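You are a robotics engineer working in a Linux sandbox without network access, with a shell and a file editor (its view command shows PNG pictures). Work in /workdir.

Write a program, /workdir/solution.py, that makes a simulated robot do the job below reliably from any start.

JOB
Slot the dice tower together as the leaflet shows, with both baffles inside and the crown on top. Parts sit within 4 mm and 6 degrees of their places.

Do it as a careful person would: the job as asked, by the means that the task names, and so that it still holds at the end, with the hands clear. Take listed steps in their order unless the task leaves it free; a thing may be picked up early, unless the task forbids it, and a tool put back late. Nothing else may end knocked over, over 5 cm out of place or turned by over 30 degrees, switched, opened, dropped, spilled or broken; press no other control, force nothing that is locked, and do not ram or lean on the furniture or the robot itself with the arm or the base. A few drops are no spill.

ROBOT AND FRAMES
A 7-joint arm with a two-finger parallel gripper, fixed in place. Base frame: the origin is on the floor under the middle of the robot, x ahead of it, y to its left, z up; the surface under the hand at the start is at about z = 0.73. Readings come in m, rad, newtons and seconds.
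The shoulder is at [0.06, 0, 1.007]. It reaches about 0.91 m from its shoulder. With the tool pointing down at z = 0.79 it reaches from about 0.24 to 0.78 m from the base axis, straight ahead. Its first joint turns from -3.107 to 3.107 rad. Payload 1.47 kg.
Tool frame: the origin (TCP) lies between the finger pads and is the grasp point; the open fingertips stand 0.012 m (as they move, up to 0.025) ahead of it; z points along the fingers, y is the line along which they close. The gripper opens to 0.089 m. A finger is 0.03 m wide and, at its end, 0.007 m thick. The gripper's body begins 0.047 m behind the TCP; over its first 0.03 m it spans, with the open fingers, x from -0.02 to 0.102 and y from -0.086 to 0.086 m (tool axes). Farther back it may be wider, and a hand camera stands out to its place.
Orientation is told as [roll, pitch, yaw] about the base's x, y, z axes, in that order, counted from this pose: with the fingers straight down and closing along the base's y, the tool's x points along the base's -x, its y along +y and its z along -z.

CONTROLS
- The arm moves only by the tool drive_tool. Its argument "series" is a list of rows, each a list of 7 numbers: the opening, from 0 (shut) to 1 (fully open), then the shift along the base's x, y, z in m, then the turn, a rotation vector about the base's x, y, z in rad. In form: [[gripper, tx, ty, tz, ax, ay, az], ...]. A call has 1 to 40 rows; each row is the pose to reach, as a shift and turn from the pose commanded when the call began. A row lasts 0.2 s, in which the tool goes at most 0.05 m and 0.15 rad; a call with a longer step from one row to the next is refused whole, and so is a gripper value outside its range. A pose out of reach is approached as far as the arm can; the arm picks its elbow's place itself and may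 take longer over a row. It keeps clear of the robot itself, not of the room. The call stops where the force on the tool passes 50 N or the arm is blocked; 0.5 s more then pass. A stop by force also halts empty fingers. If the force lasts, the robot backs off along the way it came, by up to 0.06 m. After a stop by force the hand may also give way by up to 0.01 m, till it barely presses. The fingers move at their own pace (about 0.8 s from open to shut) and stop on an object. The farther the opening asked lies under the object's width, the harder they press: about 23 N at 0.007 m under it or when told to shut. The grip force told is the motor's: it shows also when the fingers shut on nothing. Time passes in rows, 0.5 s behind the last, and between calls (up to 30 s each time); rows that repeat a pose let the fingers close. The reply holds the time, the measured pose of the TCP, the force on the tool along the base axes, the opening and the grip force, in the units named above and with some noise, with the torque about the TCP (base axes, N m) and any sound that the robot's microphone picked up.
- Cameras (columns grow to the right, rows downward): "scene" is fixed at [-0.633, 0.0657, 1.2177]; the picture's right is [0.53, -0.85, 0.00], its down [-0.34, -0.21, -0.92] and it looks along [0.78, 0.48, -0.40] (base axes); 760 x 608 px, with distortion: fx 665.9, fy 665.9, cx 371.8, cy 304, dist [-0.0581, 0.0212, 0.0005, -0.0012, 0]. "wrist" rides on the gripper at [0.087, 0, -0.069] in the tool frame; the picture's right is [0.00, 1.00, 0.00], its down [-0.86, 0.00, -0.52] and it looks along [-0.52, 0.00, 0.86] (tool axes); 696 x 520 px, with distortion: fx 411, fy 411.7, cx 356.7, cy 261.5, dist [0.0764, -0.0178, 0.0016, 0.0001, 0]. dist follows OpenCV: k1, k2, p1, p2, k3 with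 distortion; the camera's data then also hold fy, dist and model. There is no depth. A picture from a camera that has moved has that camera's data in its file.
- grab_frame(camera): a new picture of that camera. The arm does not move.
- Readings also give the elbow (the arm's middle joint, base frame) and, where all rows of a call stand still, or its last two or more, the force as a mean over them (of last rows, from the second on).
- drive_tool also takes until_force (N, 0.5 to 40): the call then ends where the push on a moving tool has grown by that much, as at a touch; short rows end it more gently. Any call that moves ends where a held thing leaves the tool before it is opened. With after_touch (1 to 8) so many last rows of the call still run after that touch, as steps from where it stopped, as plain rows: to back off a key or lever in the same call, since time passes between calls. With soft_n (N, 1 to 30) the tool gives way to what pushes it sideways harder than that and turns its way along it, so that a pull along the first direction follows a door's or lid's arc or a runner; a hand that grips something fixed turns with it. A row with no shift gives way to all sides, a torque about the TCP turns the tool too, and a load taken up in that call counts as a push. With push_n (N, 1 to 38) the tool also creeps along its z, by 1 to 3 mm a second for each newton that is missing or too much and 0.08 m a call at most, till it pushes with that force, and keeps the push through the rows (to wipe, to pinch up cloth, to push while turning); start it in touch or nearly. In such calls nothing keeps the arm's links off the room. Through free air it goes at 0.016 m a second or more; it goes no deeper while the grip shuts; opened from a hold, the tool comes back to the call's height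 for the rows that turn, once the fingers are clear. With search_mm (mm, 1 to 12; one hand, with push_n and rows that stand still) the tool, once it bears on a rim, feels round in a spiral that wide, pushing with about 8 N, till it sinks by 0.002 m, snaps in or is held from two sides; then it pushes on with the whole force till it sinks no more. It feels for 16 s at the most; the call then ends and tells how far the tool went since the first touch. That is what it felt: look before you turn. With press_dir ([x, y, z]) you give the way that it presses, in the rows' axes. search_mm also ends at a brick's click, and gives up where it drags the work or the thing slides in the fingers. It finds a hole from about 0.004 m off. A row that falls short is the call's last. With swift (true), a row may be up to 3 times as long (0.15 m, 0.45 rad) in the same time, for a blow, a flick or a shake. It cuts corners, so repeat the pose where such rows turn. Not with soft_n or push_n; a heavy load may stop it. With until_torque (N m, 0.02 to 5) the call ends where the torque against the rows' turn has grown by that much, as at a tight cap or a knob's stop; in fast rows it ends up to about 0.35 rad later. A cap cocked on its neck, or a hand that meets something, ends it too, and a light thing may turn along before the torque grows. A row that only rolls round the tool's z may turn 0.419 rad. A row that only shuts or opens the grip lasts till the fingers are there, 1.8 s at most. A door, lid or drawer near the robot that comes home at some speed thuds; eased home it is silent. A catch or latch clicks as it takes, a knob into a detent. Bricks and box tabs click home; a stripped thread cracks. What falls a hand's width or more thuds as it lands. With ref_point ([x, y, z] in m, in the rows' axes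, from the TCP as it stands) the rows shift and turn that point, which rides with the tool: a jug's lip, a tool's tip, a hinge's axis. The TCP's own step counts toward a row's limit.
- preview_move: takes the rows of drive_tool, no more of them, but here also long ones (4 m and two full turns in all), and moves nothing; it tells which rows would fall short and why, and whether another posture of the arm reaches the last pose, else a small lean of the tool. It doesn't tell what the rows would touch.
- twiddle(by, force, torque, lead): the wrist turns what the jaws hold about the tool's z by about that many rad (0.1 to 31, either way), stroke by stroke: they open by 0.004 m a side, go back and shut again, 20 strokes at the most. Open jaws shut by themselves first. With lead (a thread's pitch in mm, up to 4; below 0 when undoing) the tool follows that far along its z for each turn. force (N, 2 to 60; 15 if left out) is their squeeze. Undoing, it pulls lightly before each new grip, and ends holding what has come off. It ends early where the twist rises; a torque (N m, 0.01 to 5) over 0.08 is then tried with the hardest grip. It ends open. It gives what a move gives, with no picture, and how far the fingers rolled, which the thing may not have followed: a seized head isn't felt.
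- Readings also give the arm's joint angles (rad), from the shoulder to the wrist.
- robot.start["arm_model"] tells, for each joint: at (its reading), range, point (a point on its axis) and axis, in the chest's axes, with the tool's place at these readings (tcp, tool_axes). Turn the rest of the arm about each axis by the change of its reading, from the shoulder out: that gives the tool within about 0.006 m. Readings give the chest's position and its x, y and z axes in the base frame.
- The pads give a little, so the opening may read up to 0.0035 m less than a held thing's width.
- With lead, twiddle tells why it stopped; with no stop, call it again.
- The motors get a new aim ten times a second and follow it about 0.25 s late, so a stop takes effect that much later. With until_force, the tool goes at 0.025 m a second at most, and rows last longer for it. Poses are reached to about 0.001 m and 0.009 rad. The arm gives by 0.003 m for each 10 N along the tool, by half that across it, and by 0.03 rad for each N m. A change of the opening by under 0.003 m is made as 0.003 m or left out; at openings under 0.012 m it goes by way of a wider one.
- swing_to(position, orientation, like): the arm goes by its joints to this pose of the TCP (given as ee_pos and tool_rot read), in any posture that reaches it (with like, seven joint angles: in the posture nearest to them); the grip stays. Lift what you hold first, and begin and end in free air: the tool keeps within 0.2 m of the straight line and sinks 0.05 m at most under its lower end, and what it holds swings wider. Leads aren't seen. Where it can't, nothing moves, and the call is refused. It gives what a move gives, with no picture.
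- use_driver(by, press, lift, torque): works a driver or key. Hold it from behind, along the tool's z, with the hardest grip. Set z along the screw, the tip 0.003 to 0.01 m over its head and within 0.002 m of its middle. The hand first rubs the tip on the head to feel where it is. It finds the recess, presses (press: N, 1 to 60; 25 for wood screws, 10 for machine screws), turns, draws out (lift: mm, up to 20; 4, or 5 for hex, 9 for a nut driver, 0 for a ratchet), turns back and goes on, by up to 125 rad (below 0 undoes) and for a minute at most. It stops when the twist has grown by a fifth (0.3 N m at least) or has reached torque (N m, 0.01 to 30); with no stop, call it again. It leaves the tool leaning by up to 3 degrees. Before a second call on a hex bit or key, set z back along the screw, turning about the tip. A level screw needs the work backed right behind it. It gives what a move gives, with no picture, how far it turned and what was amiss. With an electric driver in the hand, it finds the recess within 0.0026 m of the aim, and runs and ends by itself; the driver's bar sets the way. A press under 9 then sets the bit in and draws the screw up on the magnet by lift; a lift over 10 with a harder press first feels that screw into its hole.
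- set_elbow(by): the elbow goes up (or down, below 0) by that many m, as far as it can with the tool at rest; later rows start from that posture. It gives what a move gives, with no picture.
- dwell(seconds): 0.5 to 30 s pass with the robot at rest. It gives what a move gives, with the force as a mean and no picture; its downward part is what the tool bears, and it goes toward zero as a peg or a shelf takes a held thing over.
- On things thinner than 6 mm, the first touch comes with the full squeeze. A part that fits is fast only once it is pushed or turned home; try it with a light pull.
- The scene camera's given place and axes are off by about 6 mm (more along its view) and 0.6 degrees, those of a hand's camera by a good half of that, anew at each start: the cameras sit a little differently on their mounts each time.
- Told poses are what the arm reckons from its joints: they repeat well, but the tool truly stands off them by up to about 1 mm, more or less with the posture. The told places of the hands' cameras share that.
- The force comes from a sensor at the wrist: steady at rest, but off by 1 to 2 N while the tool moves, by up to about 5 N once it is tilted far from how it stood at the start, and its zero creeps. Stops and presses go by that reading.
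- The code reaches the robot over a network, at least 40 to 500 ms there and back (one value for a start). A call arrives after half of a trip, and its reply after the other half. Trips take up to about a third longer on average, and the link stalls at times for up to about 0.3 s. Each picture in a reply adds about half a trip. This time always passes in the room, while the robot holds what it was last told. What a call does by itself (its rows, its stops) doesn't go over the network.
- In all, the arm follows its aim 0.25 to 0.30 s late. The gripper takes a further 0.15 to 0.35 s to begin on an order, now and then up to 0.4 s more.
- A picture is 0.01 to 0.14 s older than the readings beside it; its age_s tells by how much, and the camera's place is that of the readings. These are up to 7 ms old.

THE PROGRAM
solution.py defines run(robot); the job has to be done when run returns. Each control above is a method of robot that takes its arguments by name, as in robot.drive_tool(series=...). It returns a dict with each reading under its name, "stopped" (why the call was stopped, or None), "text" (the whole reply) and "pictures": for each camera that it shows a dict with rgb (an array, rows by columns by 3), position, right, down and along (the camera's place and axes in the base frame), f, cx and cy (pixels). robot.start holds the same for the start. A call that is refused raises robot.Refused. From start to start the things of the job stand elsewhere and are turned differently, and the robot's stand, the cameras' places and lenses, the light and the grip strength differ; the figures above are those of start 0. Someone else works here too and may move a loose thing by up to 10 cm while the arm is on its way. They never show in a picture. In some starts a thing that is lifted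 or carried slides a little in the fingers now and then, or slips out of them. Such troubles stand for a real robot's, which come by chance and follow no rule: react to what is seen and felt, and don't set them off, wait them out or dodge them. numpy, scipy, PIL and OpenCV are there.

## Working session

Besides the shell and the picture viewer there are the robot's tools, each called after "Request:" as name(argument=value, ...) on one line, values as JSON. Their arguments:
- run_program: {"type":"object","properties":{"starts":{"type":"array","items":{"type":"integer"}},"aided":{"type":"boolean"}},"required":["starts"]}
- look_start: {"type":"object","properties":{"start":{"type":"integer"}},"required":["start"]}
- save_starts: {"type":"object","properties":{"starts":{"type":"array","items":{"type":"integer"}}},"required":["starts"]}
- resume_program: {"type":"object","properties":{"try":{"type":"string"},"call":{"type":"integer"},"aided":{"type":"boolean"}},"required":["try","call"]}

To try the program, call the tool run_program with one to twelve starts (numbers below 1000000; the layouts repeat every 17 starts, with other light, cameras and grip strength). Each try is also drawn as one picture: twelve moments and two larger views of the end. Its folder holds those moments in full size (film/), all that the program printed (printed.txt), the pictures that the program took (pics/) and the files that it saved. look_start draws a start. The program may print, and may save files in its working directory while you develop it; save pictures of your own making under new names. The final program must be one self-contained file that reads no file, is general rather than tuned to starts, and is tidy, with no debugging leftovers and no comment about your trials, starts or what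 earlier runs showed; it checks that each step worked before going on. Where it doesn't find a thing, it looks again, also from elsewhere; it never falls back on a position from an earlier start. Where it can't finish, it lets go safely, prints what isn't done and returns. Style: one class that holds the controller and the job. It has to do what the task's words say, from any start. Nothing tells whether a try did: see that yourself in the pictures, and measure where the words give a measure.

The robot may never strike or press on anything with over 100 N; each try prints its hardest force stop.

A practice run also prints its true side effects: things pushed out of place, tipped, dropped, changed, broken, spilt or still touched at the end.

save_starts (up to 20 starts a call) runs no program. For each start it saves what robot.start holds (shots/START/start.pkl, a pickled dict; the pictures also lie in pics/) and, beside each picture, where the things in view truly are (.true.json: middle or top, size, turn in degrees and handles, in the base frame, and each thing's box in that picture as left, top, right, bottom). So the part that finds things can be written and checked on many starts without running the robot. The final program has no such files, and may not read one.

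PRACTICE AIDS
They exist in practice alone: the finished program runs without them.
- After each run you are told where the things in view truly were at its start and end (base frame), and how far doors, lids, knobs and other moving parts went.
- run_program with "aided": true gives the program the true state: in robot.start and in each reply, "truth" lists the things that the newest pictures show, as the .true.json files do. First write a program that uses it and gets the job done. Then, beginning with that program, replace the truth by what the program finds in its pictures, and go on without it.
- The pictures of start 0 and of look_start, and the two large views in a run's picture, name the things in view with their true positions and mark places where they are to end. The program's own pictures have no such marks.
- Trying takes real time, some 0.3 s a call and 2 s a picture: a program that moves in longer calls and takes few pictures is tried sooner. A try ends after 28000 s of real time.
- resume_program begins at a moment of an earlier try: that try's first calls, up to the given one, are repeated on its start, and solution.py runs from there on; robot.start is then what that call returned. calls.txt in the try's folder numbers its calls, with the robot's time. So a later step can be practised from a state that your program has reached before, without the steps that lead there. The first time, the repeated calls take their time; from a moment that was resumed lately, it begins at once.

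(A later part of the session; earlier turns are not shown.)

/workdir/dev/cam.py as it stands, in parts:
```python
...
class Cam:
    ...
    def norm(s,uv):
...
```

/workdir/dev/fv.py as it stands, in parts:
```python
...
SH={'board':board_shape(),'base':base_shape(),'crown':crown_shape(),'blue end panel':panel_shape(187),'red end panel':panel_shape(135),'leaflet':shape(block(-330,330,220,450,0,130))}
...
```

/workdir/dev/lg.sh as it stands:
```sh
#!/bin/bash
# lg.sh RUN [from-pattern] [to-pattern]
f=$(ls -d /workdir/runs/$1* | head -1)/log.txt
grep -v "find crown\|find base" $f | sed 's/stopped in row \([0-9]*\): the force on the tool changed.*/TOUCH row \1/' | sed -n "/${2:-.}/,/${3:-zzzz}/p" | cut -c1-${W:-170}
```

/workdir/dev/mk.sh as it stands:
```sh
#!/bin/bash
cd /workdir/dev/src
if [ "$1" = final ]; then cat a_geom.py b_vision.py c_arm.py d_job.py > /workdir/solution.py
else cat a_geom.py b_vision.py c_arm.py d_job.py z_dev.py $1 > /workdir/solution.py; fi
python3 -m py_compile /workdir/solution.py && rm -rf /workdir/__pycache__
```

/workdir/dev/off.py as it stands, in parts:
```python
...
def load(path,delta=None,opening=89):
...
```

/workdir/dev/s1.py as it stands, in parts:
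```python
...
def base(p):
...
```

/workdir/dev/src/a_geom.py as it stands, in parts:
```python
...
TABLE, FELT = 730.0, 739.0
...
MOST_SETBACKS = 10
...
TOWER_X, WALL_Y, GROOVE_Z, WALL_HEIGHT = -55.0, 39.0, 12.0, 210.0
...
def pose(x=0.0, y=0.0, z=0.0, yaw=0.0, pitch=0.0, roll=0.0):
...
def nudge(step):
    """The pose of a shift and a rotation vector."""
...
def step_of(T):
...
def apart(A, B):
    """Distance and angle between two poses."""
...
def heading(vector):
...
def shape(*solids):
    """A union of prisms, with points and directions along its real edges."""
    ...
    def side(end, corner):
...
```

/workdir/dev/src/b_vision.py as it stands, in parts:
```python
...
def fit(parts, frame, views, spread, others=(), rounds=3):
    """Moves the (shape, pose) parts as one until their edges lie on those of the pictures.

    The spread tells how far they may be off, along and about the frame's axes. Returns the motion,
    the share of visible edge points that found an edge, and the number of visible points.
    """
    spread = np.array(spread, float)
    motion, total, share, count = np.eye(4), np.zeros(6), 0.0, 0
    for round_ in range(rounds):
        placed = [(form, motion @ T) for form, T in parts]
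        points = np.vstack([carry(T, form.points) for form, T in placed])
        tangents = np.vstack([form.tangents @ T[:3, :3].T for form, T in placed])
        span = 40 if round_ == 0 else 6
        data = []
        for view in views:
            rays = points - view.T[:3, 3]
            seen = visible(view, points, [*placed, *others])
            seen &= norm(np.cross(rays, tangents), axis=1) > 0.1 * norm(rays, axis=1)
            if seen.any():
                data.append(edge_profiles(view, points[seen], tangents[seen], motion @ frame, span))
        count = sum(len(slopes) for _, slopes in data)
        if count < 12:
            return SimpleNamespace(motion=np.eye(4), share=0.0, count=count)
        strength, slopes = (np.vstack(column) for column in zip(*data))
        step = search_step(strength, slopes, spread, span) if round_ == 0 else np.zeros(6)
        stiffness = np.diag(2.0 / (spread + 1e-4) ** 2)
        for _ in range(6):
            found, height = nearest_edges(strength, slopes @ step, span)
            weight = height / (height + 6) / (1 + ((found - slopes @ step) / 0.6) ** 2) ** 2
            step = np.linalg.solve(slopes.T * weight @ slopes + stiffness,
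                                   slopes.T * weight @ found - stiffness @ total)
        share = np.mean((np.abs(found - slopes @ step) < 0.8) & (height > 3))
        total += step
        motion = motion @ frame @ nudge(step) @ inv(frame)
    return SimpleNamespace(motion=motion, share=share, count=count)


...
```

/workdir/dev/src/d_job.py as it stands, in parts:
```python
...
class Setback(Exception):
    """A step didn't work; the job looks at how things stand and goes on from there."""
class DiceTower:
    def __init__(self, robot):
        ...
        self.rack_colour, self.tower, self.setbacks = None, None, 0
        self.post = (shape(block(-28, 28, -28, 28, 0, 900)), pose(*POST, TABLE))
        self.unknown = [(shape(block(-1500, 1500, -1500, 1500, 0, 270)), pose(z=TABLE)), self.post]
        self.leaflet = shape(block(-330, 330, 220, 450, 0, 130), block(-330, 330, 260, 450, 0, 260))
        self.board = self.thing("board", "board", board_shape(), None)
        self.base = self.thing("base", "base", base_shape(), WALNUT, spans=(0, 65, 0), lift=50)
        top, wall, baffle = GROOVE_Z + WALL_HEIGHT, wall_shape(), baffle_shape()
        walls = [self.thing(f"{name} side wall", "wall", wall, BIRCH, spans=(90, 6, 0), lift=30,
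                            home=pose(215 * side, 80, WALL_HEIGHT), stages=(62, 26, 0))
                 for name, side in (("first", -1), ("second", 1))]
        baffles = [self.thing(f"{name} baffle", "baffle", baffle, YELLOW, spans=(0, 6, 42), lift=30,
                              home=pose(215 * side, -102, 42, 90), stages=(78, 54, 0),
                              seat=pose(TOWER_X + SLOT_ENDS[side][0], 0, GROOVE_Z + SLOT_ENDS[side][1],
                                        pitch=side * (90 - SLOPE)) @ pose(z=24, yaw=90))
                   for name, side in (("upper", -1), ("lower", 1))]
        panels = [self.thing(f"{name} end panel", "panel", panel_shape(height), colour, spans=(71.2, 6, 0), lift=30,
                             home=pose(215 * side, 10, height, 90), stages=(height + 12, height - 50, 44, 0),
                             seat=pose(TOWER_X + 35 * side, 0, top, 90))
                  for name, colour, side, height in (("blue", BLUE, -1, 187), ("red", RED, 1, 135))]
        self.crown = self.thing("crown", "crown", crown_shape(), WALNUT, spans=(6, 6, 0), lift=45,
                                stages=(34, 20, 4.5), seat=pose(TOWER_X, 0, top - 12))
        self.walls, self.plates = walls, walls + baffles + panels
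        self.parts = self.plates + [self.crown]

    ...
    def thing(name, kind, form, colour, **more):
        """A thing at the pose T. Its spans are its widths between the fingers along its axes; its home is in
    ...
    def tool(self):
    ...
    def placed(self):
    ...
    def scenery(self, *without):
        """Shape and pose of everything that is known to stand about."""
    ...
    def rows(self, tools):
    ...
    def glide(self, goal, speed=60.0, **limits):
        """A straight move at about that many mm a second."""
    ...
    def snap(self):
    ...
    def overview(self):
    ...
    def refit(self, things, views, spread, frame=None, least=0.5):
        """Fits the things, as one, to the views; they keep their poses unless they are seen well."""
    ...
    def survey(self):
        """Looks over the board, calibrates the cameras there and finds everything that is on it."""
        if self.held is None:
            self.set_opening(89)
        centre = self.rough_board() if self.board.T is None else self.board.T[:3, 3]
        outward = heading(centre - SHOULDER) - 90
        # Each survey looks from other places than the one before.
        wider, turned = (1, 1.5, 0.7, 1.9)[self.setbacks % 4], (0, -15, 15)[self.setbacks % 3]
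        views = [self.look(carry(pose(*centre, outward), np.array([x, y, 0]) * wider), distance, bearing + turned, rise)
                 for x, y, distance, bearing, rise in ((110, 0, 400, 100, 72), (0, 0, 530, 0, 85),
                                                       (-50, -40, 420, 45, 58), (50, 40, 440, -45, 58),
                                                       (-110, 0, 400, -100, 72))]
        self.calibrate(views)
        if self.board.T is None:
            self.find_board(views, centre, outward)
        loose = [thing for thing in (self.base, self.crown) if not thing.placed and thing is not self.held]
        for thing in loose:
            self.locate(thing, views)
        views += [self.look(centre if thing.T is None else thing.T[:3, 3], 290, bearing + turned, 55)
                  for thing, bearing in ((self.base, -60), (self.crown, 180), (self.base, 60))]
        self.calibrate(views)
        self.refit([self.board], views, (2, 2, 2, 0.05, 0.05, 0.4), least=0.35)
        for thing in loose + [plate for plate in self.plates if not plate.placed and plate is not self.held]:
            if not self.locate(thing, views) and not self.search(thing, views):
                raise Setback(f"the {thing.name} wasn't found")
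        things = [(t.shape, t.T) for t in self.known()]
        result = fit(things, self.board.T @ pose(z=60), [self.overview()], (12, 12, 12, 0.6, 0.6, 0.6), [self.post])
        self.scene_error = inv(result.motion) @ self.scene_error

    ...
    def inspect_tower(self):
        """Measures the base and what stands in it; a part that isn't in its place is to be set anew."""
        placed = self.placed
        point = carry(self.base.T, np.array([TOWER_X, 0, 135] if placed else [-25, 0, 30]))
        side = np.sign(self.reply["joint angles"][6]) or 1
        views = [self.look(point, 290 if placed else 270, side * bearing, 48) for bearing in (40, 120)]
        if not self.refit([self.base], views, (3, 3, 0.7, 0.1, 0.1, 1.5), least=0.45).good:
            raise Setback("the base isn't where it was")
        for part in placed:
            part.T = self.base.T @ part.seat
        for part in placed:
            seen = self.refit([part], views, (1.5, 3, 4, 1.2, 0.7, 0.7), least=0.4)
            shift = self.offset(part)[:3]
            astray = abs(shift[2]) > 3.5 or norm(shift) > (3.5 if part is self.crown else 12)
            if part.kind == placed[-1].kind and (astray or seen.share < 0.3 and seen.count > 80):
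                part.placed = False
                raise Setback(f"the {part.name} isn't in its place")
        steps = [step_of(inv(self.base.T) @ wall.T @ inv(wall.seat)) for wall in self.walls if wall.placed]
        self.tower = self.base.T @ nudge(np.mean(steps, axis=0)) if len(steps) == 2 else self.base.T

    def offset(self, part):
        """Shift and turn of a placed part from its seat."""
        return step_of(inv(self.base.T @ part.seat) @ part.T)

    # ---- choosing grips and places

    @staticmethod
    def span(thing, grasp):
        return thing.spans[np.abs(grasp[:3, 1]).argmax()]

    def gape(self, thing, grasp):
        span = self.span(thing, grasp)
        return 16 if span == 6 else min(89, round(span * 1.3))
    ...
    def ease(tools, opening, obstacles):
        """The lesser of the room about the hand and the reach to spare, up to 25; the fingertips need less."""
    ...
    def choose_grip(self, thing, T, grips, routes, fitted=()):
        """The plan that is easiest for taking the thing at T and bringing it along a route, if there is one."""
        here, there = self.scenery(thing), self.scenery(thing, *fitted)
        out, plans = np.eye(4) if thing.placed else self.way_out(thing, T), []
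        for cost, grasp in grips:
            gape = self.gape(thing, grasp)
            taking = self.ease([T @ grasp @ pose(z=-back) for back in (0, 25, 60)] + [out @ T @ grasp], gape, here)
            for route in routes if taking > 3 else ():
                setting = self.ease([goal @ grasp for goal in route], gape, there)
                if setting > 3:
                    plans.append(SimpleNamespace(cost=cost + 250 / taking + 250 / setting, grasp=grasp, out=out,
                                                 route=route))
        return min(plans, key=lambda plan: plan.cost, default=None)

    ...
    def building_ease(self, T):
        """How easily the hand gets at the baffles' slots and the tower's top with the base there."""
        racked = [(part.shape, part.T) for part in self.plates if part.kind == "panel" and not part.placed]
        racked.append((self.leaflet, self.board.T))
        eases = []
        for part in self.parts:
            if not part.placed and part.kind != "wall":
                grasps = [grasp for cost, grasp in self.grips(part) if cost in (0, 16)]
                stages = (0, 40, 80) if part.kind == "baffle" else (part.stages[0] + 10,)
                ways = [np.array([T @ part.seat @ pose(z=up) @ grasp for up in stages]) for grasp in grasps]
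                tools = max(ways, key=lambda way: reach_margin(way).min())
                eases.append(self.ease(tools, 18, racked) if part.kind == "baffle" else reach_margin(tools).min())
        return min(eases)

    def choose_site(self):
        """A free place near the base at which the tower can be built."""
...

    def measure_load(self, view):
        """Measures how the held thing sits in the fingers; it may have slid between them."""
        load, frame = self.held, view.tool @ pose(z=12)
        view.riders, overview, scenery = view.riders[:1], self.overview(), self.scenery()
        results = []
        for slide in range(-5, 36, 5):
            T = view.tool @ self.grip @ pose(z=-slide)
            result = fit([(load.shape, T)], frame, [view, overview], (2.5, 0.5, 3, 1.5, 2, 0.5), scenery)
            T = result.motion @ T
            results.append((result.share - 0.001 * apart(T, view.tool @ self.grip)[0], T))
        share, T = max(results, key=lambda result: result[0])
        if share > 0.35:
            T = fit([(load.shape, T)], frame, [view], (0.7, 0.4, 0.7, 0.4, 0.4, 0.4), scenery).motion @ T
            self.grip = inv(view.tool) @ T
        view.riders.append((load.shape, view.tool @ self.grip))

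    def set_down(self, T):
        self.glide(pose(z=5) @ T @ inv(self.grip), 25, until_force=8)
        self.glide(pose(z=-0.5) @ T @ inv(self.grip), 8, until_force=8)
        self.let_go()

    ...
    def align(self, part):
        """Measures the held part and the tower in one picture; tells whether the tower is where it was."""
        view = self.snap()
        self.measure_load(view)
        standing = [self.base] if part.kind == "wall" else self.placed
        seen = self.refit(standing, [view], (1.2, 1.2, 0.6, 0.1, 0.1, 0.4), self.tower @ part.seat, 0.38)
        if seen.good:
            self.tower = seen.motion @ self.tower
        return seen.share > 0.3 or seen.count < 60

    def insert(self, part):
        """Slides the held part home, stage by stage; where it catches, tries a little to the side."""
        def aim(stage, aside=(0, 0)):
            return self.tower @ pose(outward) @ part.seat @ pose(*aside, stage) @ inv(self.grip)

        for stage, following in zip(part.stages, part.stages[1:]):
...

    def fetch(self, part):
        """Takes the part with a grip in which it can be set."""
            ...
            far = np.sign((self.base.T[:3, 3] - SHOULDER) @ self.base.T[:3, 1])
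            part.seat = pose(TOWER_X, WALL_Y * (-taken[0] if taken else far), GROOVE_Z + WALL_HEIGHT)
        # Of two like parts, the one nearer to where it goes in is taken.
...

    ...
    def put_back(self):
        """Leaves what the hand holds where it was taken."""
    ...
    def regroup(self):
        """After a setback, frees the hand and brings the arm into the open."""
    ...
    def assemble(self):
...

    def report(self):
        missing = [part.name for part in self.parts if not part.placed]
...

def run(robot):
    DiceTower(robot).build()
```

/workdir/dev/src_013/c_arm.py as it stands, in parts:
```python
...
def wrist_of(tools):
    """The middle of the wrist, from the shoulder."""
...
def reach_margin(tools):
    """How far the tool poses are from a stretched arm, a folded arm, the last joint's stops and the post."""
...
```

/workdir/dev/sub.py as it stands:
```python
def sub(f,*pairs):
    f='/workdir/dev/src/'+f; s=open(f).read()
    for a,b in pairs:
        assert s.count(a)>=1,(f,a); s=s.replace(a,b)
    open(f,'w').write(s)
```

```bash
cd /workdir/dev; cp -r src src_014; python3 - <<'E'
from sub import sub
sub('b_vision.py',
('''    The spread tells how far they may be off, along and about the frame's axes. Returns the motion,
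    the share of visible edge points that found an edge, and the number of visible points.
''','''    The spread tells how far they may be off, along and about the frame's axes. Returns the motion, the
    number of visible edge points, the share of them that found an edge, and that share again with each
    point weighted by how much it tells about the place along the frame's z.
'''),
('''    motion, total, share, count = np.eye(4), np.zeros(6), 0.0, 0
''','''    motion, total = np.eye(4), np.zeros(6)
'''),
('return SimpleNamespace(motion=np.eye(4), share=0.0, count=count)','return SimpleNamespace(motion=np.eye(4), count=count, share=0.0, telling=0.0)'),
('''        share = np.mean((np.abs(found - slopes @ step) < 0.8) & (height > 3))
''','''        hits, weight = (np.abs(found - slopes @ step) < 0.8) & (height > 3), np.abs(slopes[:, 2]).clip(0, 1.5)
'''),
('return SimpleNamespace(motion=motion, share=share, count=count)','return SimpleNamespace(motion=motion, count=count, share=hits.mean(), telling=hits @ weight / (weight.sum() + 3))'))
E
cat > ml_new.py <<'E'
exec(open('/workdir/dev/fv.py').read().split("if __name__")[0])
L=pickle.load(open('ml.pkl','rb')); cv2.setNumThreads(1)
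def views(o):
    V=[]
    for w in o['views']:
        v=load(w['path']); v.T=w['T']; v.tool=w['tool']; v.riders=w['riders']; V.append(v)
    return V
half=int(sys.argv[1]); out=[]
for o in L:
    if int(o['run'])%2!=half: continue
    if o['new']: g0=o['grip']
    V=views(o); form=SH[o['name']]; others=[(SH[n],T) for n,T in o['others'] if n]; v=V[0]; frame=v.tool@pose(z=12)
    rec=dict(run=o['run'],k=o['k'],name=o['name'],new=o['new'],old=step_of(inv(g0)@o['old']),A=[],B=[])
    for slide in range(-4,25,4):
        T=v.tool@g0@pose(z=-slide)
        for key,vs in(('A',V[:1]),('B',V)):
            r=fit([(form,T)],frame,vs,(0.4,0.5,2,1,1.5,0.5),others)
            rec[key].append((r.share,r.telling,*step_of(inv(g0)@inv(v.tool)@r.motion@T)))
    out.append(rec)
pickle.dump(out,open(f'ml_res{half}.pkl','wb'))
E
export OMP_NUM_THREADS=1 OPENBLAS_NUM_THREADS=1; time (python3 ml_new.py 0 & python3 ml_new.py 1; wait)
```

```text
real	2m41.556s
user	4m59.676s
sys	0m8.459s
```

```bash
cd /workdir/dev; cat > ml_show.py <<'E'
import pickle,sys,numpy as np
R=sorted(pickle.load(open('ml_res0.pkl','rb'))+pickle.load(open('ml_res1.pkl','rb')),key=lambda r:(r['run'],r['k']))
key,col,pen=sys.argv[1],int(sys.argv[2]),float(sys.argv[3]); rows=[]; 
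for r in R:
    if r['new']: z=0; rows.append([r['run']+' '+r['name'][:5],[],[]])
    a=np.array(r[key]); s=a[:,col]-pen*np.minimum(np.abs(a[:,4]-z),4)/4; b=a[s.argmax()]; z=b[4]
    rows[-1][1].append(b); rows[-1][2].append(r['old'])
dev=[]
for n,B,O in rows:
    B=np.array(B); z=np.r_[0,B[:,4]]
    if np.abs(np.diff(z)).max()>2.2 or np.abs(np.array(O)[:,2]).max()>3.5: print(n,' '.join('%.1f'%b[4] for b in B),'| old',' '.join('%.0f'%o[2] for o in O))
    else: dev+=list(B[:,[2,4,6]])
print('sd x z pitch',np.std(dev,0).round(2),'mean',np.mean(dev,0).round(2))
E
for a in "A 1 0.08" "B 1 0.08" "B 0 0.05"; do echo "== $a"; python3 ml_show.py $a; done
```

```text
== A 1 0.08
25 base -21.8 -21.8 | old -0 -0
25 lower 2.9 -1.1 -21.1 | old 1 1 1
25 red e 0.4 0.5 -0.1 -24.5 | old 0 0 0 0
26 base -15.5 -22.9 | old -1 -1
26 lower 2.9 2.8 2.7 | old 0 0 0
26 lower 1.4 1.4 -10.9 -21.2 -21.3 | old 1 -0 -4 -3 1
26 blue  0.7 0.7 1.4 -24.8 | old 1 0 1 1
26 red e 0.2 0.1 1.7 -23.5 | old 1 1 1 1
27 base -24.0 -24.0 | old -2 -2
27 secon -0.9 4.1 1.5 | old 1 2 2
27 secon -12.7 -12.4 -12.5 | old -0 -0 -0
27 lower 1.1 1.2 1.0 | old 0 -0 -16
28 secon -0.0 0.3 -12.3 | old 0 0 1
28 secon -12.9 -13.0 -12.9 | old -0 0 1
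28 lower 1.8 -6.4 -5.8 | old 1 -5 -5
28 blue  -0.5 1.5 0.0 -24.8 | old 1 1 1 1
29 base -14.0 -13.6 | old -1 -1
29 secon -12.6 -0.2 -12.3 | old -0 -0 0
29 secon -2.2 -5.9 -5.9 | old 0 1 1
29 lower -1.1 1.9 0.6 | old -0 2 0
29 lower -1.7 -8.1 -17.2 | old -0 2 1
29 blue  1.2 3.4 3.2 -23.9 | old 1 2 2 2
29 red e 0.5 0.1 -2.4 -2.7 | old 2 0 1 1
30 base -1.9 -14.2 | old -2 -2
30 secon -4.3 -11.8 -8.2 | old 0 1 0
30 secon -8.2 -1.0 -14.2 | old 1 2 3
30 lower 4.3 3.8 -16.9 | old 1 1 1
30 blue  -0.1 -0.1 -0.2 -2.4 | old 0 3 3 2
30 red e -3.9 -24.0 -19.7 -19.5 | old 2 1 1 1
31 base -21.6 -13.4 | old 0 0
31 secon -0.3 4.0 -12.8 | old -2 -0 -0
31 secon -0.2 -12.3 -11.9 | old 1 0 1
31 lower 0.0 -7.7 -20.1 | old 1 2 2
31 lower 0.5 3.0 -22.5 -23.4 -23.3 -11.2 -4.8 -7.3 0.5 -22.4 -23.4 -23.1 | old 1 2 3 4 2 3 3 2 4 3 2 2
31 red e 0.7 0.9 0.2 -25.1 | old 0 0 -0 0
32 secon 1.0 -11.2 -10.5 | old 0 -0 -0
32 lower 1.9 -8.7 -8.7 | old 1 -8 -9
32 blue  -0.6 1.1 2.3 -24.2 | old 1 1 1 0
32 red e 3.2 1.6 2.7 -24.4 | old 1 1 1 0
32 crown 1.3 -4.6 -4.5 | old 1 -4 -5
33 base -15.0 -15.6 | old -1 -4
33 secon -0.5 -8.4 -19.6 | old -1 -8 -7
33 lower -1.2 0.8 -23.5 | old 0 1 1
33 blue  -1.3 -5.6 -5.2 -6.5 | old -1 -5 -5 -6
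33 red e 1.0 -1.3 -1.4 -1.2 | old 1 -2 -2 -2
34 base -15.2 -14.9 | old -1 -1
34 secon -13.4 -0.6 -0.7 | old -0 1 1
34 lower 1.0 -19.4 -19.6 | old 1 1 1
34 lower 1.9 -23.1 2.0 2.0 2.3 | old 1 3 -1 -5 0
34 blue  -2.4 2.1 -2.6 -4.4 | old 1 1 2 2
35 base -16.5 -18.3 | old -1 -1
35 secon -4.2 -0.4 -16.2 -11.7 -11.6 -19.6 | old -0 0 1 1 0 1
35 secon -4.0 -3.7 -3.7 -7.0 -6.9 -6.9 -6.8 -7.1 -6.8 -6.9 | old -0 -1 -1 -1 -1 -0 -0 -1 -1 -0
35 lower 0.2 0.3 -16.5 | old 1 1 1
36 secon -7.3 4.0 4.1 | old 1 2 2
36 secon -9.1 -10.1 -5.0 -0.1 | old 0 0 0 -0
36 lower -14.4 | old -15
36 lower -0.2 -12.0 -25.9 | old 0 -5 -4
36 blue  -6.9 -7.0 -7.1 -7.0 | old -1 -1 -1 -1
36 red e -0.1 -2.2 -2.4 0.5 | old -0 0 0 0
36 crown -2.2 -1.1 -1.9 | old -0 -0 -0
sd x z pitch [0.37 0.96 0.5 ] mean [ 0.02  0.17 -0.25]
== B 1 0.08
26 lower 0.6 1.4 0.9 1.0 1.5 | old 1 -0 -4 -3 1
27 lower 0.1 1.2 1.1 | old 0 -0 -16
28 base -2.2 -1.6 | old -2 -2
28 lower 1.5 -5.4 -5.9 | old 1 -5 -5
28 blue  2.3 1.9 1.8 1.2 | old 1 1 1 1
30 secon -0.3 2.0 2.4 | old 1 2 3
30 blue  -1.1 3.3 3.2 2.4 | old 0 3 3 2
31 lower 0.5 2.3 -9.7 -8.7 -23.1 -11.3 0.8 -7.5 0.6 -10.5 -22.1 2.1 | old 1 2 3 4 2 3 3 2 4 3 2 2
32 lower 0.5 -8.5 -8.6 | old 1 -8 -9
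32 crown 1.4 -4.3 -4.5 | old 1 -4 -5
33 base -0.4 -3.8 | old -1 -4
33 secon -0.5 -7.1 -6.8 | old -1 -8 -7
33 blue  -0.3 -5.2 -5.0 -5.7 | old -1 -5 -5 -6
33 red e 0.8 -1.6 -1.6 -1.3 | old 1 -2 -2 -2
34 lower 1.0 0.7 2.2 2.0 2.3 | old 1 3 -1 -5 0
36 lower -14.6 | old -15
36 lower 0.7 -6.9 -6.6 | old 0 -5 -4
sd x z pitch [0.46 0.79 0.43] mean [-0.09  0.37 -0.12]
== B 0 0.05
26 lower 0.6 1.4 0.9 1.0 1.5 | old 1 -0 -4 -3 1
27 lower 0.1 1.2 -15.5 | old 0 -0 -16
28 base -2.2 -2.0 | old -2 -2
28 lower 0.8 -5.4 -5.6 | old 1 -5 -5
28 lower 1.3 -1.7 1.5 | old 1 0 1
28 blue  2.3 1.9 1.8 1.2 | old 1 1 1 1
30 lower 0.9 1.1 3.3 | old 1 3 3
30 blue  0.9 3.3 3.2 2.4 | old 0 3 3 2
31 lower 0.6 -2.7 2.2 | old 1 2 2
31 lower 0.5 2.3 4.4 4.2 2.0 4.2 4.8 2.5 4.6 2.4 3.4 2.1 | old 1 2 3 4 2 3 3 2 4 3 2 2
32 lower 0.3 -8.2 -8.4 | old 1 -8 -9
32 crown 1.4 -4.3 -4.5 | old 1 -4 -5
33 base -0.4 -3.2 | old -1 -4
33 secon -1.0 -7.3 -6.8 | old -1 -8 -7
33 blue  -0.3 -5.2 -5.0 -5.7 | old -1 -5 -5 -6
33 red e 0.8 -1.6 -1.8 -1.3 | old 1 -2 -2 -2
34 lower 1.0 0.7 2.2 1.3 -0.5 | old 1 3 -1 -5 0
36 lower -14.6 | old -15
36 lower -0.1 -6.9 -6.6 | old 0 -5 -4
sd x z pitch [0.5  0.8  0.42] mean [-0.07  0.38 -0.1 ]
```

```bash
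cd /workdir/dev; cat > ml_show.py <<'E'
import pickle,sys,numpy as np
R=sorted(pickle.load(open('ml_res0.pkl','rb'))+pickle.load(open('ml_res1.pkl','rb')),key=lambda r:(r['run'],r['k']))
true={('28','lower',1):-5.5,('32','lower',1):-8.5,('32','crown',1):-4.5,('33','secon',1):-7,('33','blue ',1):-5}
for w in (0,0.3,0.5,0.7,1):
  marg=[]
  for r in R:
    if r['new']: z=0; i=0
    a=np.array(r['B']); s=(1-w)*a[:,0]+w*a[:,1]; near=np.abs(a[:,4]-z)<2.5; far=a[:,4]<z-3.5
    if near.any() and far.any():
        m=s[far].max()-s[near].max(); zz=a[far][s[far].argmax(),4]
        if m>-0.01: marg.append((round(m,2),r['run'],r['name'][:3],i,round(zz)))
        z=zz if m>0.13 else a[near][s[near].argmax(),4]
    else: z=a[s.argmax(),4]; marg.append(('far',r['run'],r['name'][:3],i,round(z)))
    i+=1
  print(w,' '.join('%s:%s%s%d:%d'%m for m in sorted(marg,key=lambda m:-9 if m[0]=='far' else -m[0])))
E
python3 ml_show.py
```

```text
0 far:28low1:-5 far:32low1:-8 far:32cro1:-4 far:33bas1:-3 far:33sec1:-7 far:33blu1:-5 0.34:36low0:-15 0.17:36low1:-7 0.07:27low2:-15
0.3 far:28low1:-5 far:30blu1:3 far:32low1:-8 far:32cro1:-4 far:33bas1:-3 far:33sec1:-7 far:33blu1:-5 0.32:36low0:-15 0.2:36low1:-7 0.05:31low5:-10 0.01:30low2:-17 0.01:31low2:-10 -0.0:27low2:-15 -0.0:31low3:-10
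0.5 far:28low1:-5 far:30blu1:3 far:32low1:-8 far:32cro1:-4 far:33bas1:-3 far:33sec1:-7 far:33blu1:-5 0.32:36low0:-15 0.22:36low1:-7 0.1:31low3:-9 0.09:31low5:-10 0.04:31low2:-10 0.03:31low4:-23 0.02:31low9:-10 0.01:30low2:-17
0.7 far:28low1:-5 far:30blu1:3 far:31low11:2 far:32low1:-9 far:32cro1:-4 far:33bas1:-4 far:33sec1:-7 far:33blu1:-5 0.31:36low0:-15 0.24:36low1:-7 0.21:31low10:-22 0.14:31low5:-11 0.09:31low3:-9 0.09:31low6:-23 0.08:31low4:-23 0.06:31low2:-10 0.03:31low8:-24 0.0:30low2:-17 -0.01:30sec2:-8
1 far:28low1:-5 far:30blu1:3 far:31low5:-11 far:31low7:-8 far:31low11:2 far:32low1:-9 far:32cro1:-4 far:33bas1:-4 far:33sec1:-7 far:33blu1:-5 0.3:31low10:-22 0.3:36low0:-15 0.27:36low1:-7 0.16:31low4:-23 0.15:31low6:-23 0.09:31low2:-10 0.09:31low3:-9 0.06:31low8:-24 0.01:25low2:-22 0.01:28low2:-24 0.01:30sec2:-8 0.01:30low2:-18 0.01:30low2:-19 -0.0:30sec2:-6 0.0:30red0:-13
```

```bash
cd /workdir/dev; cp src_014/b_vision.py src/b_vision.py; python3 - <<'E'
import glob,re,collections
for run in sorted(glob.glob('/workdir/runs/014*')):
    L=open(run+'/log.txt').read().split('\n'); blocks=[]
    for l in L:
        if l.startswith('> inspect_tower'): blocks.append([])
        m=re.match(r'    fit\d+ inspect_tower (\w+).* share ([\d.]+) n (\d+)',l)
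        if m: blocks[-1].append('%s%d/%s'%(m.group(1)[0],float(m.group(2))*100,m.group(3)))
    last=[b[-1] for b in blocks if len(b)>1]
    print(run[-2:],'last-placed:',' '.join(last),'| final:',' '.join(blocks[-1]))
E
```

```text
25 last-placed: s81/642 s84/731 l94/126 l90/106 b83/218 r71/241 r87/123 c73/565 | final: b82/862 s85/293 s86/299 l78/79 l82/66 b84/166 r90/105 c73/565
26 last-placed: s79/569 s72/725 s79/450 s83/446 l92/122 l86/92 b73/131 b81/224 r76/245 c83/639 | final: b89/858 s79/272 s83/340 l78/76 l88/65 b86/168 r85/107 c83/639
27 last-placed: s78/635 s73/766 l86/140 l28/188 l75/150 l83/145 l89/149 l89/149 l87/149 l89/149 l83/149 l85/150 l87/150 | final: b81/1037 s79/752 s80/766 l87/150
28 last-placed: s83/706 s81/747 l73/143 l91/95 b84/187 b85/223 r86/235 c38/669 | final: b80/1098 s92/337 s87/339 l96/75 l93/70 b74/81 r88/167 c38/669
29 last-placed: s81/757 s79/618 l71/111 l81/126 b74/271 b77/246 r68/163 c62/717 | final: b83/799 s84/309 s88/296 l73/70 l80/70 b78/178 r61/129 c62/717
30 last-placed: s81/814 s79/782 l86/122 l80/123 b89/269 b85/244 r74/170 c80/777 | final: b85/1112 s84/376 s88/389 l88/82 l79/72 b80/129 r89/170 c80/777
31 last-placed: s82/607 s76/717 l89/141 l69/147 l70/118 l78/114 b78/219 r81/139 r80/131 c69/561 | final: b90/995 s85/351 s87/350 l93/76 l85/72 b85/125 r78/168 c69/561
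32 last-placed: s83/601 s78/722 l96/148 l95/110 b83/224 r77/240 r85/96 c76/534 | final: b87/657 s76/223 s85/298 l75/67 l88/48 b90/144 r84/75 c76/534
33 last-placed: s75/753 s75/744 s75/698 l94/145 l83/101 b77/238 r71/147 c59/601 | final: b80/835 s85/322 s83/303 l71/76 l94/66 b74/163 r61/132 c59/601
34 last-placed: s81/754 s78/649 s76/655 l99/145 l85/113 b81/254 r72/141 c75/721 | final: b84/849 s88/298 s90/301 l78/76 l81/72 b85/166 r81/101 c75/721
35 last-placed: s80/805 s76/723 l87/135 l81/106 b77/241 r73/152 c75/619 | final: b86/834 s87/305 s91/322 l77/75 l82/68 b89/167 r74/117 c75/619
36 last-placed: s77/803 s77/625 s80/869 l73/113 l75/129 b76/241 b73/238 r61/168 r78/242 c59/768 | final: b74/819 s77/314 s88/338 l73/71 l72/69 b84/175 r66/143 c59/768
```

```bash
cd /workdir/dev; cat > az.py <<'E'
exec(open('/workdir/dev/fv.py').read().split("if __name__")[0])
pts=set()
for run in sorted(glob.glob('/workdir/runs/01[34]*')):
    D=pickle.load(open(run+'/fits.pkl','rb'))
    for f in D['fits']:
        for w in f['views']:
            if w['tool'] is None: continue
            T=w['tool']; wr=wrist_of(T); ax=T[:3,2]; al=wr@ax; o=wr-al*ax
            az=heading(wr); st=648.8-np.hypot(al,norm(o)-76)
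            if az>106 and st<130: pts.add((int(st//8*8),round(az),run[-2:]))
import collections
B=collections.defaultdict(list)
for st,az,r in sorted(pts): B[st].append('%d(%s)'%(az,r))
for st in B: print(st,' '.join(B[st][-6:]))
E
python3 az.py; W=200 ./lg.sh 014_start26 "set_part upper" "SETBACK" | tail -8;  grep -n -B4 "SETBACK the arm" ../runs/014_start26/log.txt | tail -5 | cut -c1-260
```

```text
0 117(24)
8 107(24) 108(18) 109(22) 112(17) 112(34) 115(26)
16 107(24) 109(18) 110(23) 112(17) 112(34) 113(28)
24 111(28) 112(26) 113(29) 114(24) 116(30) 116(36)
32 107(23) 108(24) 109(22) 110(35) 111(29) 116(19)
40 108(23) 112(34) 113(17) 114(19) 114(30) 114(36)
48 106(35) 107(22) 108(35) 109(35) 116(33)
56 108(24) 111(25) 113(17) 113(34) 115(33) 115(34)
64 115(17) 115(19) 115(30) 115(36) 116(30) 116(36)
72 107(34) 108(31) 111(25) 113(34) 115(19) 115(33)
80 108(17) 111(20) 114(29)
88 106(26) 108(31) 110(20) 112(32) 114(29)
96 110(23) 112(32)
112 107(26) 108(33) 110(23) 111(31)
120 110(31)
128 109(31) 118(33)
      base [123.8, 552.3, 739.1, -11.2, 0.1, -0.0]
      first side wall [0.2, 1.2, -0.8, -0.3, 0.5, 0.2]
      second side wall [0.2, 0.1, -0.5, 0.1, -0.1, 0.4]
      upper baffle [-1.5, -0.9, -1.2, -0.1, 0.1, -0.2]
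      lower baffle [0.4, -1.5, 0.6, -0.1, -0.3, -0.1]
      blue end panel [-0.2, -0.1, -1.2, 0.2, -0.1, -0.0]
      red end panel [0.4, -0.6, -0.7, 0.3, -0.1, -0.3]
      crown [-0.2, 0.6, -1.9, 0.0, 0.0, -0.1]
252-  #163 t506 swing_to  [100.3 559.9 1097.4] F[0.7 0.2 -0.2] w6.0 J[0.9 0.4 0.9 1.2 -0.3 1.6 1.0] sw57  
253-  #164 t512 30  [-66.5 557.7 992.1] F[0.0 0.3 -0.3] w6.0 J[1.9 1.0 0.7 0.7 -1.2 2.2 0.7] sw21 stopped in row 24: the arm was blocked (arm near the robot's body); the commanded pose is now the measured one stopped in row 24: the arm was blocked (arm near th
254-  #165 t514 dwell  [-65.7 558.0 992.4] F[0.4 0.4 -0.1] w6.0 J[1.9 1.0 0.7 0.7 -1.2 2.2 0.7] sw21  
255-     NOT ARRIVED [-35.54, 18.68, -47.95, 1.85, 0.05, 1.02]
256:!! SETBACK the arm was held up on its way
```

```bash
cd /workdir/dev; python3 - <<'E'
from sub import sub
s=open('src/d_job.py').read()
def cut(a,b): i=s.index(a); return s[i:s.index(b,i)]
sub('d_job.py',
(cut('    def measure_load','    def set_down'),'''    def measure_load(self, view):
        """Measures how the held thing sits in the fingers; it may have turned or slid down between them."""
        load, down = self.held, -view.tool[2, :3]
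        frame = view.tool @ pose(z=12, pitch=np.degrees(np.arctan2(down[0], down[2])))
        view.riders, overview, scenery = view.riders[:1], self.overview(), self.scenery()
        expected, results = view.tool @ self.grip, []
        for slide in range(0, 36, 5):
            T = pose(*frame[:3, 2] * slide) @ expected
            result = fit([(load.shape, T)], frame, [view, overview], (0.4, 0.5, 2, 1, 1.5, 0.5), scenery)
            T = result.motion @ T
            results.append((result.share - 0.03 * min(apart(T, expected)[0], 4), T))
        merit, T = max(results, key=lambda result: result[0])
        if merit > 0.3:
            T = fit([(load.shape, T)], frame, [view], (0.3, 0.4, 0.5, 0.4, 0.4, 0.4), scenery).motion @ T
            self.grip = inv(view.tool) @ T
        view.riders.append((load.shape, view.tool @ self.grip))

'''),
(cut('    def insert','    def fetch'),'''    def hook(self, part, side):
        """Poses over the seat that ease a wall into its groove with one corner first, or that catch one wall
        with the crown and draw it toward the other."""
        if part.kind == "wall":
            foot = pose(z=-WALL_HEIGHT)
            return [foot @ pose(side * x, 0, z, pitch=side * tilt) @ inv(foot)
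                    for x, z, tilt in ((-3.5, 27, 4), (-3.5, 18, 4), (2, 18, 4), (2, 12, 0))]
        splay = max(apart(self.walls[0].T, self.walls[1].T)[0] / 2 - WALL_Y, 0)
        return [pose(0, side * y, z, roll=side * tilt)
                for y, z, tilt in ((-splay - 3, 21, 5), (-splay - 3, 11.5, 5), (splay + 2, 11.5, 5), (splay + 2, 6, 0))]

    def way_in(self, part, stage, following, aside):
        """The tool's poses from one of the part's stages to the next."""
        seat = self.tower @ part.seat
        ways = [[pose(z=stage), pose(z=max(following, stage - 30))]]
        if part.kind in ("wall", "crown") and following == part.stages[-1]:
            ways = [self.hook(part, side) for side in (1, -1)]
        if part.kind == "panel" and stage == part.stages[1]:
            # A panel keeps a little away from the baffles' ends while it passes them.
            seat = self.tower @ pose(2 * np.sign(part.seat[0, 3] - TOWER_X)) @ part.seat
        # The crown draws the walls upright over the base.
        end = self.base.T @ part.seat if part is self.crown and following == part.stages[-1] else seat
        ways = [np.array([seat @ pose(*aside) @ T for T in way] + [end @ pose(z=following)]) @ inv(self.grip)
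                for way in ways]
        return max(ways, key=lambda way: reach_margin(way).min())

    def feel_along(self, part, way, home):
        """Moves the part through the tool poses, stopping at a touch; tells whether it got through."""
        for goal in way[:-1]:
            self.glide(goal, 6, until_force=7)
            if apart(self.tool, goal)[0] > 3:
                return False
        self.glide(way[-1], 15, until_force=7)
        aim = way[-1] @ self.grip
        if home and part is self.crown:
            self.measure_load(self.snap())
        distance, angle = apart(self.tool @ self.grip, aim)
        return distance < (7 if home and part in self.plates else 3) and angle < 3

    def insert(self, part):
        """Slides the held part home, stage by stage; where it catches, tries a little to the side."""
        for stage, following in zip(part.stages, part.stages[1:]):
            for aside in ((0, 0), (0, 0), (0, 1.4), (0, -1.4), (1.5, 0), (-1.5, 0), (3, 0), (-3, 0)):
                if not self.align(part) and stage == part.stages[0]:
                    raise Setback("the tower isn't where it was")
                start, *way = self.way_in(part, stage, following, aside)
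                self.glide(start, 20)
                if self.feel_along(part, way, following == part.stages[-1]):
                    break
                self.glide(start, 20, until_force=10)
            else:
                self.glide(self.tower @ part.seat @ pose(z=part.stages[0] + 8) @ inv(self.grip), 25, until_force=10)
                raise Setback(f"the {part.name} doesn't go in")

'''),
('''        standing = [self.base] if part.kind == "wall" else self.placed
        seen = self.refit(standing, [view], (1.2, 1.2, 0.6, 0.1, 0.1, 0.4), self.tower @ part.seat, 0.38)
        if seen.good:
            self.tower = seen.motion @ self.tower
''','''        standing = [self.base] if part.kind == "wall" else self.placed
        seen = self.refit(standing, [view], (1.2, 1.2, 0.6, 0.1, 0.1, 0.4), self.tower @ part.seat, 0.38)
        if seen.good:
            self.tower = seen.motion @ self.tower
            if self.base not in standing:
                self.base.T = seen.motion @ self.base.T
'''),
('stages=(78, 54, 0),','stages=(78, 54, -1.5),'),
(cut('''        for part in placed:
            seen = self.refit([part], views, (1.5, 3, 4''','        steps = [step_of(inv(self.base.T)'),'''        for part in placed:
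            spread = (3, 3, 4, 3, 3, 1.5) if part is self.crown else (1.5, 3, 4, 1.2, 0.7, 0.7)
            seen = self.refit([part], views, spread)
            if part.kind == placed[-1].kind and not (self.seated(part) and (seen.good or seen.count < 80)):
                part.placed = False
                raise Setback(f"the {part.name} isn't in its place")
'''),
(cut('    def offset','    # ---- choosing grips'),'''    def offset(self, part):
        """Shift and turn of a part from its seat, whichever way round it is."""
        steps = [step_of(inv(self.base.T @ part.seat) @ part.T @ pose(yaw=turn)) for turn in (0, 180)]
        return min(steps, key=lambda step: norm(step[3:]))

    def seated(self, part):
        """Until the crown is on, the walls may lean in their grooves and take the other parts along."""
        step = self.offset(part)
        return abs(step[2]) < 3.2 and norm(step[:3]) < (3.8 if part is self.crown else 9) and norm(step[3:]) < 4

'''),
('''                raise Setback(f"the {thing.name} wasn't found")
        things =''','''                raise Setback(f"the {thing.name} wasn't found")
            thing.placed = thing is not self.base and self.seated(thing)
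        things ='''),
('''home=pose(215 * side, 80, WALL_HEIGHT), stages=(62, 26, 0))''','''home=pose(215 * side, 80, WALL_HEIGHT), stages=(62, 27, 0),
                            seat=pose(TOWER_X, WALL_Y * side, top))'''),
('stages=(34, 20, 4.5)','stages=(34, 21, 4.5)'),
('''            part.seat = pose(TOWER_X, WALL_Y * (-taken[0] if taken else far), GROOVE_Z + WALL_HEIGHT)''','''            part.seat[1, 3] = WALL_Y * (-taken[0] if taken else far)'''),
('''        here, there = self.scenery(thing), self.scenery(thing, *fitted)
''','''        there = self.scenery(thing, *fitted)
        here = there if routes and apart(T, routes[0][-1])[0] < 50 and T[2, 3] > FELT + 80 else self.scenery(thing)
'''),
('''                eases.append(self.ease(tools, 18, racked) if part.kind == "baffle" else reach_margin(tools).min())
''','''                eases.append(self.ease(tools, 18, racked) if part.kind == "baffle" else reach_margin(tools).min())
                # A stretched arm can't bend its elbow round the post.
                eases.append(3 * (118 - heading(wrist_of(tools[-1]))))
'''),
(cut('    def report','def run(robot)'),'''    def faults(self):
        """What the last inspection shows to be out of tolerance."""
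        for part in self.parts:
            middle = pose(*part.shape.hull.mean(0))
            step = step_of(inv(middle) @ nudge(self.offset(part)) @ middle)
            if norm(step[:3]) > 4 or norm(step[3:]) > 6:
                yield f"the {part.name} is {norm(step[:3]):.0f} mm and {norm(step[3:]):.0f} degrees off its place"

    def build(self):
        for self.setbacks in range(MOST_SETBACKS):
            try:
                if self.setbacks:
                    self.regroup()
                self.assemble()
                faults = list(self.faults())
                break
            except (Setback, self.robot.Refused) as setback:
                print("Setback:", setback)
        else:
            with contextlib.suppress(Setback, self.robot.Refused):
                self.put_back()
                self.regroup()
            faults = [f"the {part.name} isn't set" for part in self.parts if not part.placed]
            faults = faults or ["the tower couldn't be checked"]
        print("Not done: " + "; ".join(faults) if faults else "The dice tower is complete.")


'''))
E
cat mock.py | head -60; cat mk2.sh
```

```text
import sys,pickle,time; sys.path.insert(0,'/workdir/dev')
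for f in ('a_geom','b_vision','c_arm','d_job'): exec(compile(open(f'/workdir/dev/src/{f}.py').read(),f,'exec'),globals())
from lay import layout
class Bot:
    def __init__(s,n):
        s.start=pickle.load(open(f'/workdir/shots/{n}/start.pkl','rb')); s.T=told_tool(s.start); s.w=.089; s.rows=0; s.calls=0; s.minreach=99; s.pics=0; s.job=None
        s.M=inv(s.T)@make_view(s.start['pictures']['wrist']).told
    def rep(s): return {'ee_pos':s.T[:3,3]/1e3,'tool_rot':Rotation.from_matrix(s.T[:3,:3]@DOWN).as_euler('xyz'),'width':s.w,'stopped':None,'joint angles':[0]*7,'ft_force':[0,0,0],'wrist_torque':[0,0,0],'text':''}
    def drive_tool(s,series,**k):
        S=np.array(series); assert len(S)<=40; s.rows+=len(S); s.calls+=1
        P=np.vstack([np.zeros(7),S]); assert norm(np.diff(P[:,1:4],axis=0),axis=1).max()<=.05
        R=Rotation.from_rotvec(P[:,4:]); assert (R[1:]*R[:-1].inv()).magnitude().max()<=.15,(R[1:]*R[:-1].inv()).magnitude().max()
        T=s.T.copy(); T[:3,3]+=S[-1,1:4]*1e3; T[:3,:3]=R[-1].as_matrix()@T[:3,:3]; s.T=T; s.minreach=min(s.minreach,reach_margin(T))
        s.w=S[-1,0]*.089 if S[-1,0]>0 else (.065 if s.w>.06 else .006)
        return s.rep()
    def swing_to(s,**k): s.calls+=1; return s.rep()
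    def grab_frame(s,camera):
        if camera=='scene': return {'pictures':s.start['pictures']}
        s.pics+=1; C=s.T@s.M; p=dict(s.start['pictures']['wrist']); p.update(position=C[:3,3]/1e3,right=C[:3,0],down=C[:3,1],along=C[:3,2]); return {'pictures':{'wrist':p}}
def fit(parts,*a,**k): return SimpleNamespace(motion=np.eye(4),share=1,count=500)
def hand_eye(v): return np.eye(4)
def truth(n):
    th=layout(n); P=lambda t,z=739:pose(t['centre'][0]*1e3,t['centre'][1]*1e3,z,t['yaw'])
    B=P(th['green felt board']) if 'green felt board' in th else (P(th['red end panel'])@pose(-215,-10) if 'red end panel' in th else P(th['blue end panel'])@pose(215,-10))
    return B,(P(th['dice tower base']) if 'dice tower base' in th else B@pose(0,55)),(P(th['tower crown']) if 'tower crown' in th else B@pose(0,-110,0,20))
def go(n,verbose=False,B=None):
    B,Tb,Tc=B or truth(n); bot=Bot(n); job=DiceTower(bot); global best_places
    job.rough_board=lambda:B[:3,3]; best_places=lambda *a:[(1,B)]
    def find(t,v):
        if t.kind in('base','crown'): t.T=Tb if t is job.base else Tc
        return True
    job.locate=find; cg=job.take; G=[]
    def choose(t,p):
        G.append(f'{np.degrees(np.arccos(-p.grasp[2,2])):.0f}/{p.grasp[2,3]:.0f}/{norm(p.out[:3,3]):.0f}'); cg(t,p)
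    job.take=choose; t=time.time()
    try: job.assemble(); res='ok'
    except Setback as e:
        res=str(e)+' '+str([p.name for p in job.parts if p.placed][-1:])
        if verbose: raise
    f=lambda T:np.round([*(inv(B)@T)[:2,3],heading((inv(B)@T)[:3,0])]).astype(int).tolist()
    print(n,res,'base',f(Tb),'->',f(job.base.T),'crown',f(Tc),'ease %.0f'%job.building_ease(job.base.T) if res!='ok' else '','leans',*G,'rows',bot.rows,'calls',bot.calls,'pics',bot.pics,'reach %.0f cpu %.0f'%(bot.minreach,time.time()-t),flush=True)
if __name__=='__main__':
    for n in (map(int,sys.argv[1:]) if sys.argv[1:] else range(17)): go(n,len(sys.argv)==2)
#!/bin/bash
cd /workdir/dev; export OMP_NUM_THREADS=1 OPENBLAS_NUM_THREADS=1
(python3 mock.py 0 1 2 3 4 5 6 7 8 > /tmp/m1 2>&1 & python3 mock.py 9 10 11 12 13 14 15 16 > /tmp/m2 2>&1; wait); cat /tmp/m1 /tmp/m2
```

```bash
cd /workdir/dev; python3 - <<'E'
from sub import sub
sub('d_job.py',
('''        here = there if routes and apart(T, routes[0][-1])[0] < 50 and T[2, 3] > FELT + 80 else self.scenery(thing)
''','''        here = there if any(np.hypot(*apart(T, route[-1])) < 50 for route in routes) else self.scenery(thing)
'''))
E
export OMP_NUM_THREADS=1; (python3 mock.py 9 > /tmp/m1 2>&1 & python3 mock.py 11 > /tmp/m2 2>&1; wait); cat /tmp/m1 /tmp/m2; ./mk.sh
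```

```text
9 ok base [0, 55, 0] -> [0, 55, 166] crown [77, -120, 165]  leans 0/52/50 0/-24/30 0/-16/30 0/3/30 0/3/30 0/-24/30 0/-24/30 0/35/45 rows 2280 calls 171 pics 58 reach 37 cpu 43
11 ok base [0, 55, 0] -> [0, 55, 166] crown [-8, -160, 102]  leans 0/52/50 0/-24/30 0/-16/30 0/3/30 0/3/30 0/-24/30 0/-24/30 0/35/45 rows 2308 calls 173 pics 58 reach 41 cpu 47
```

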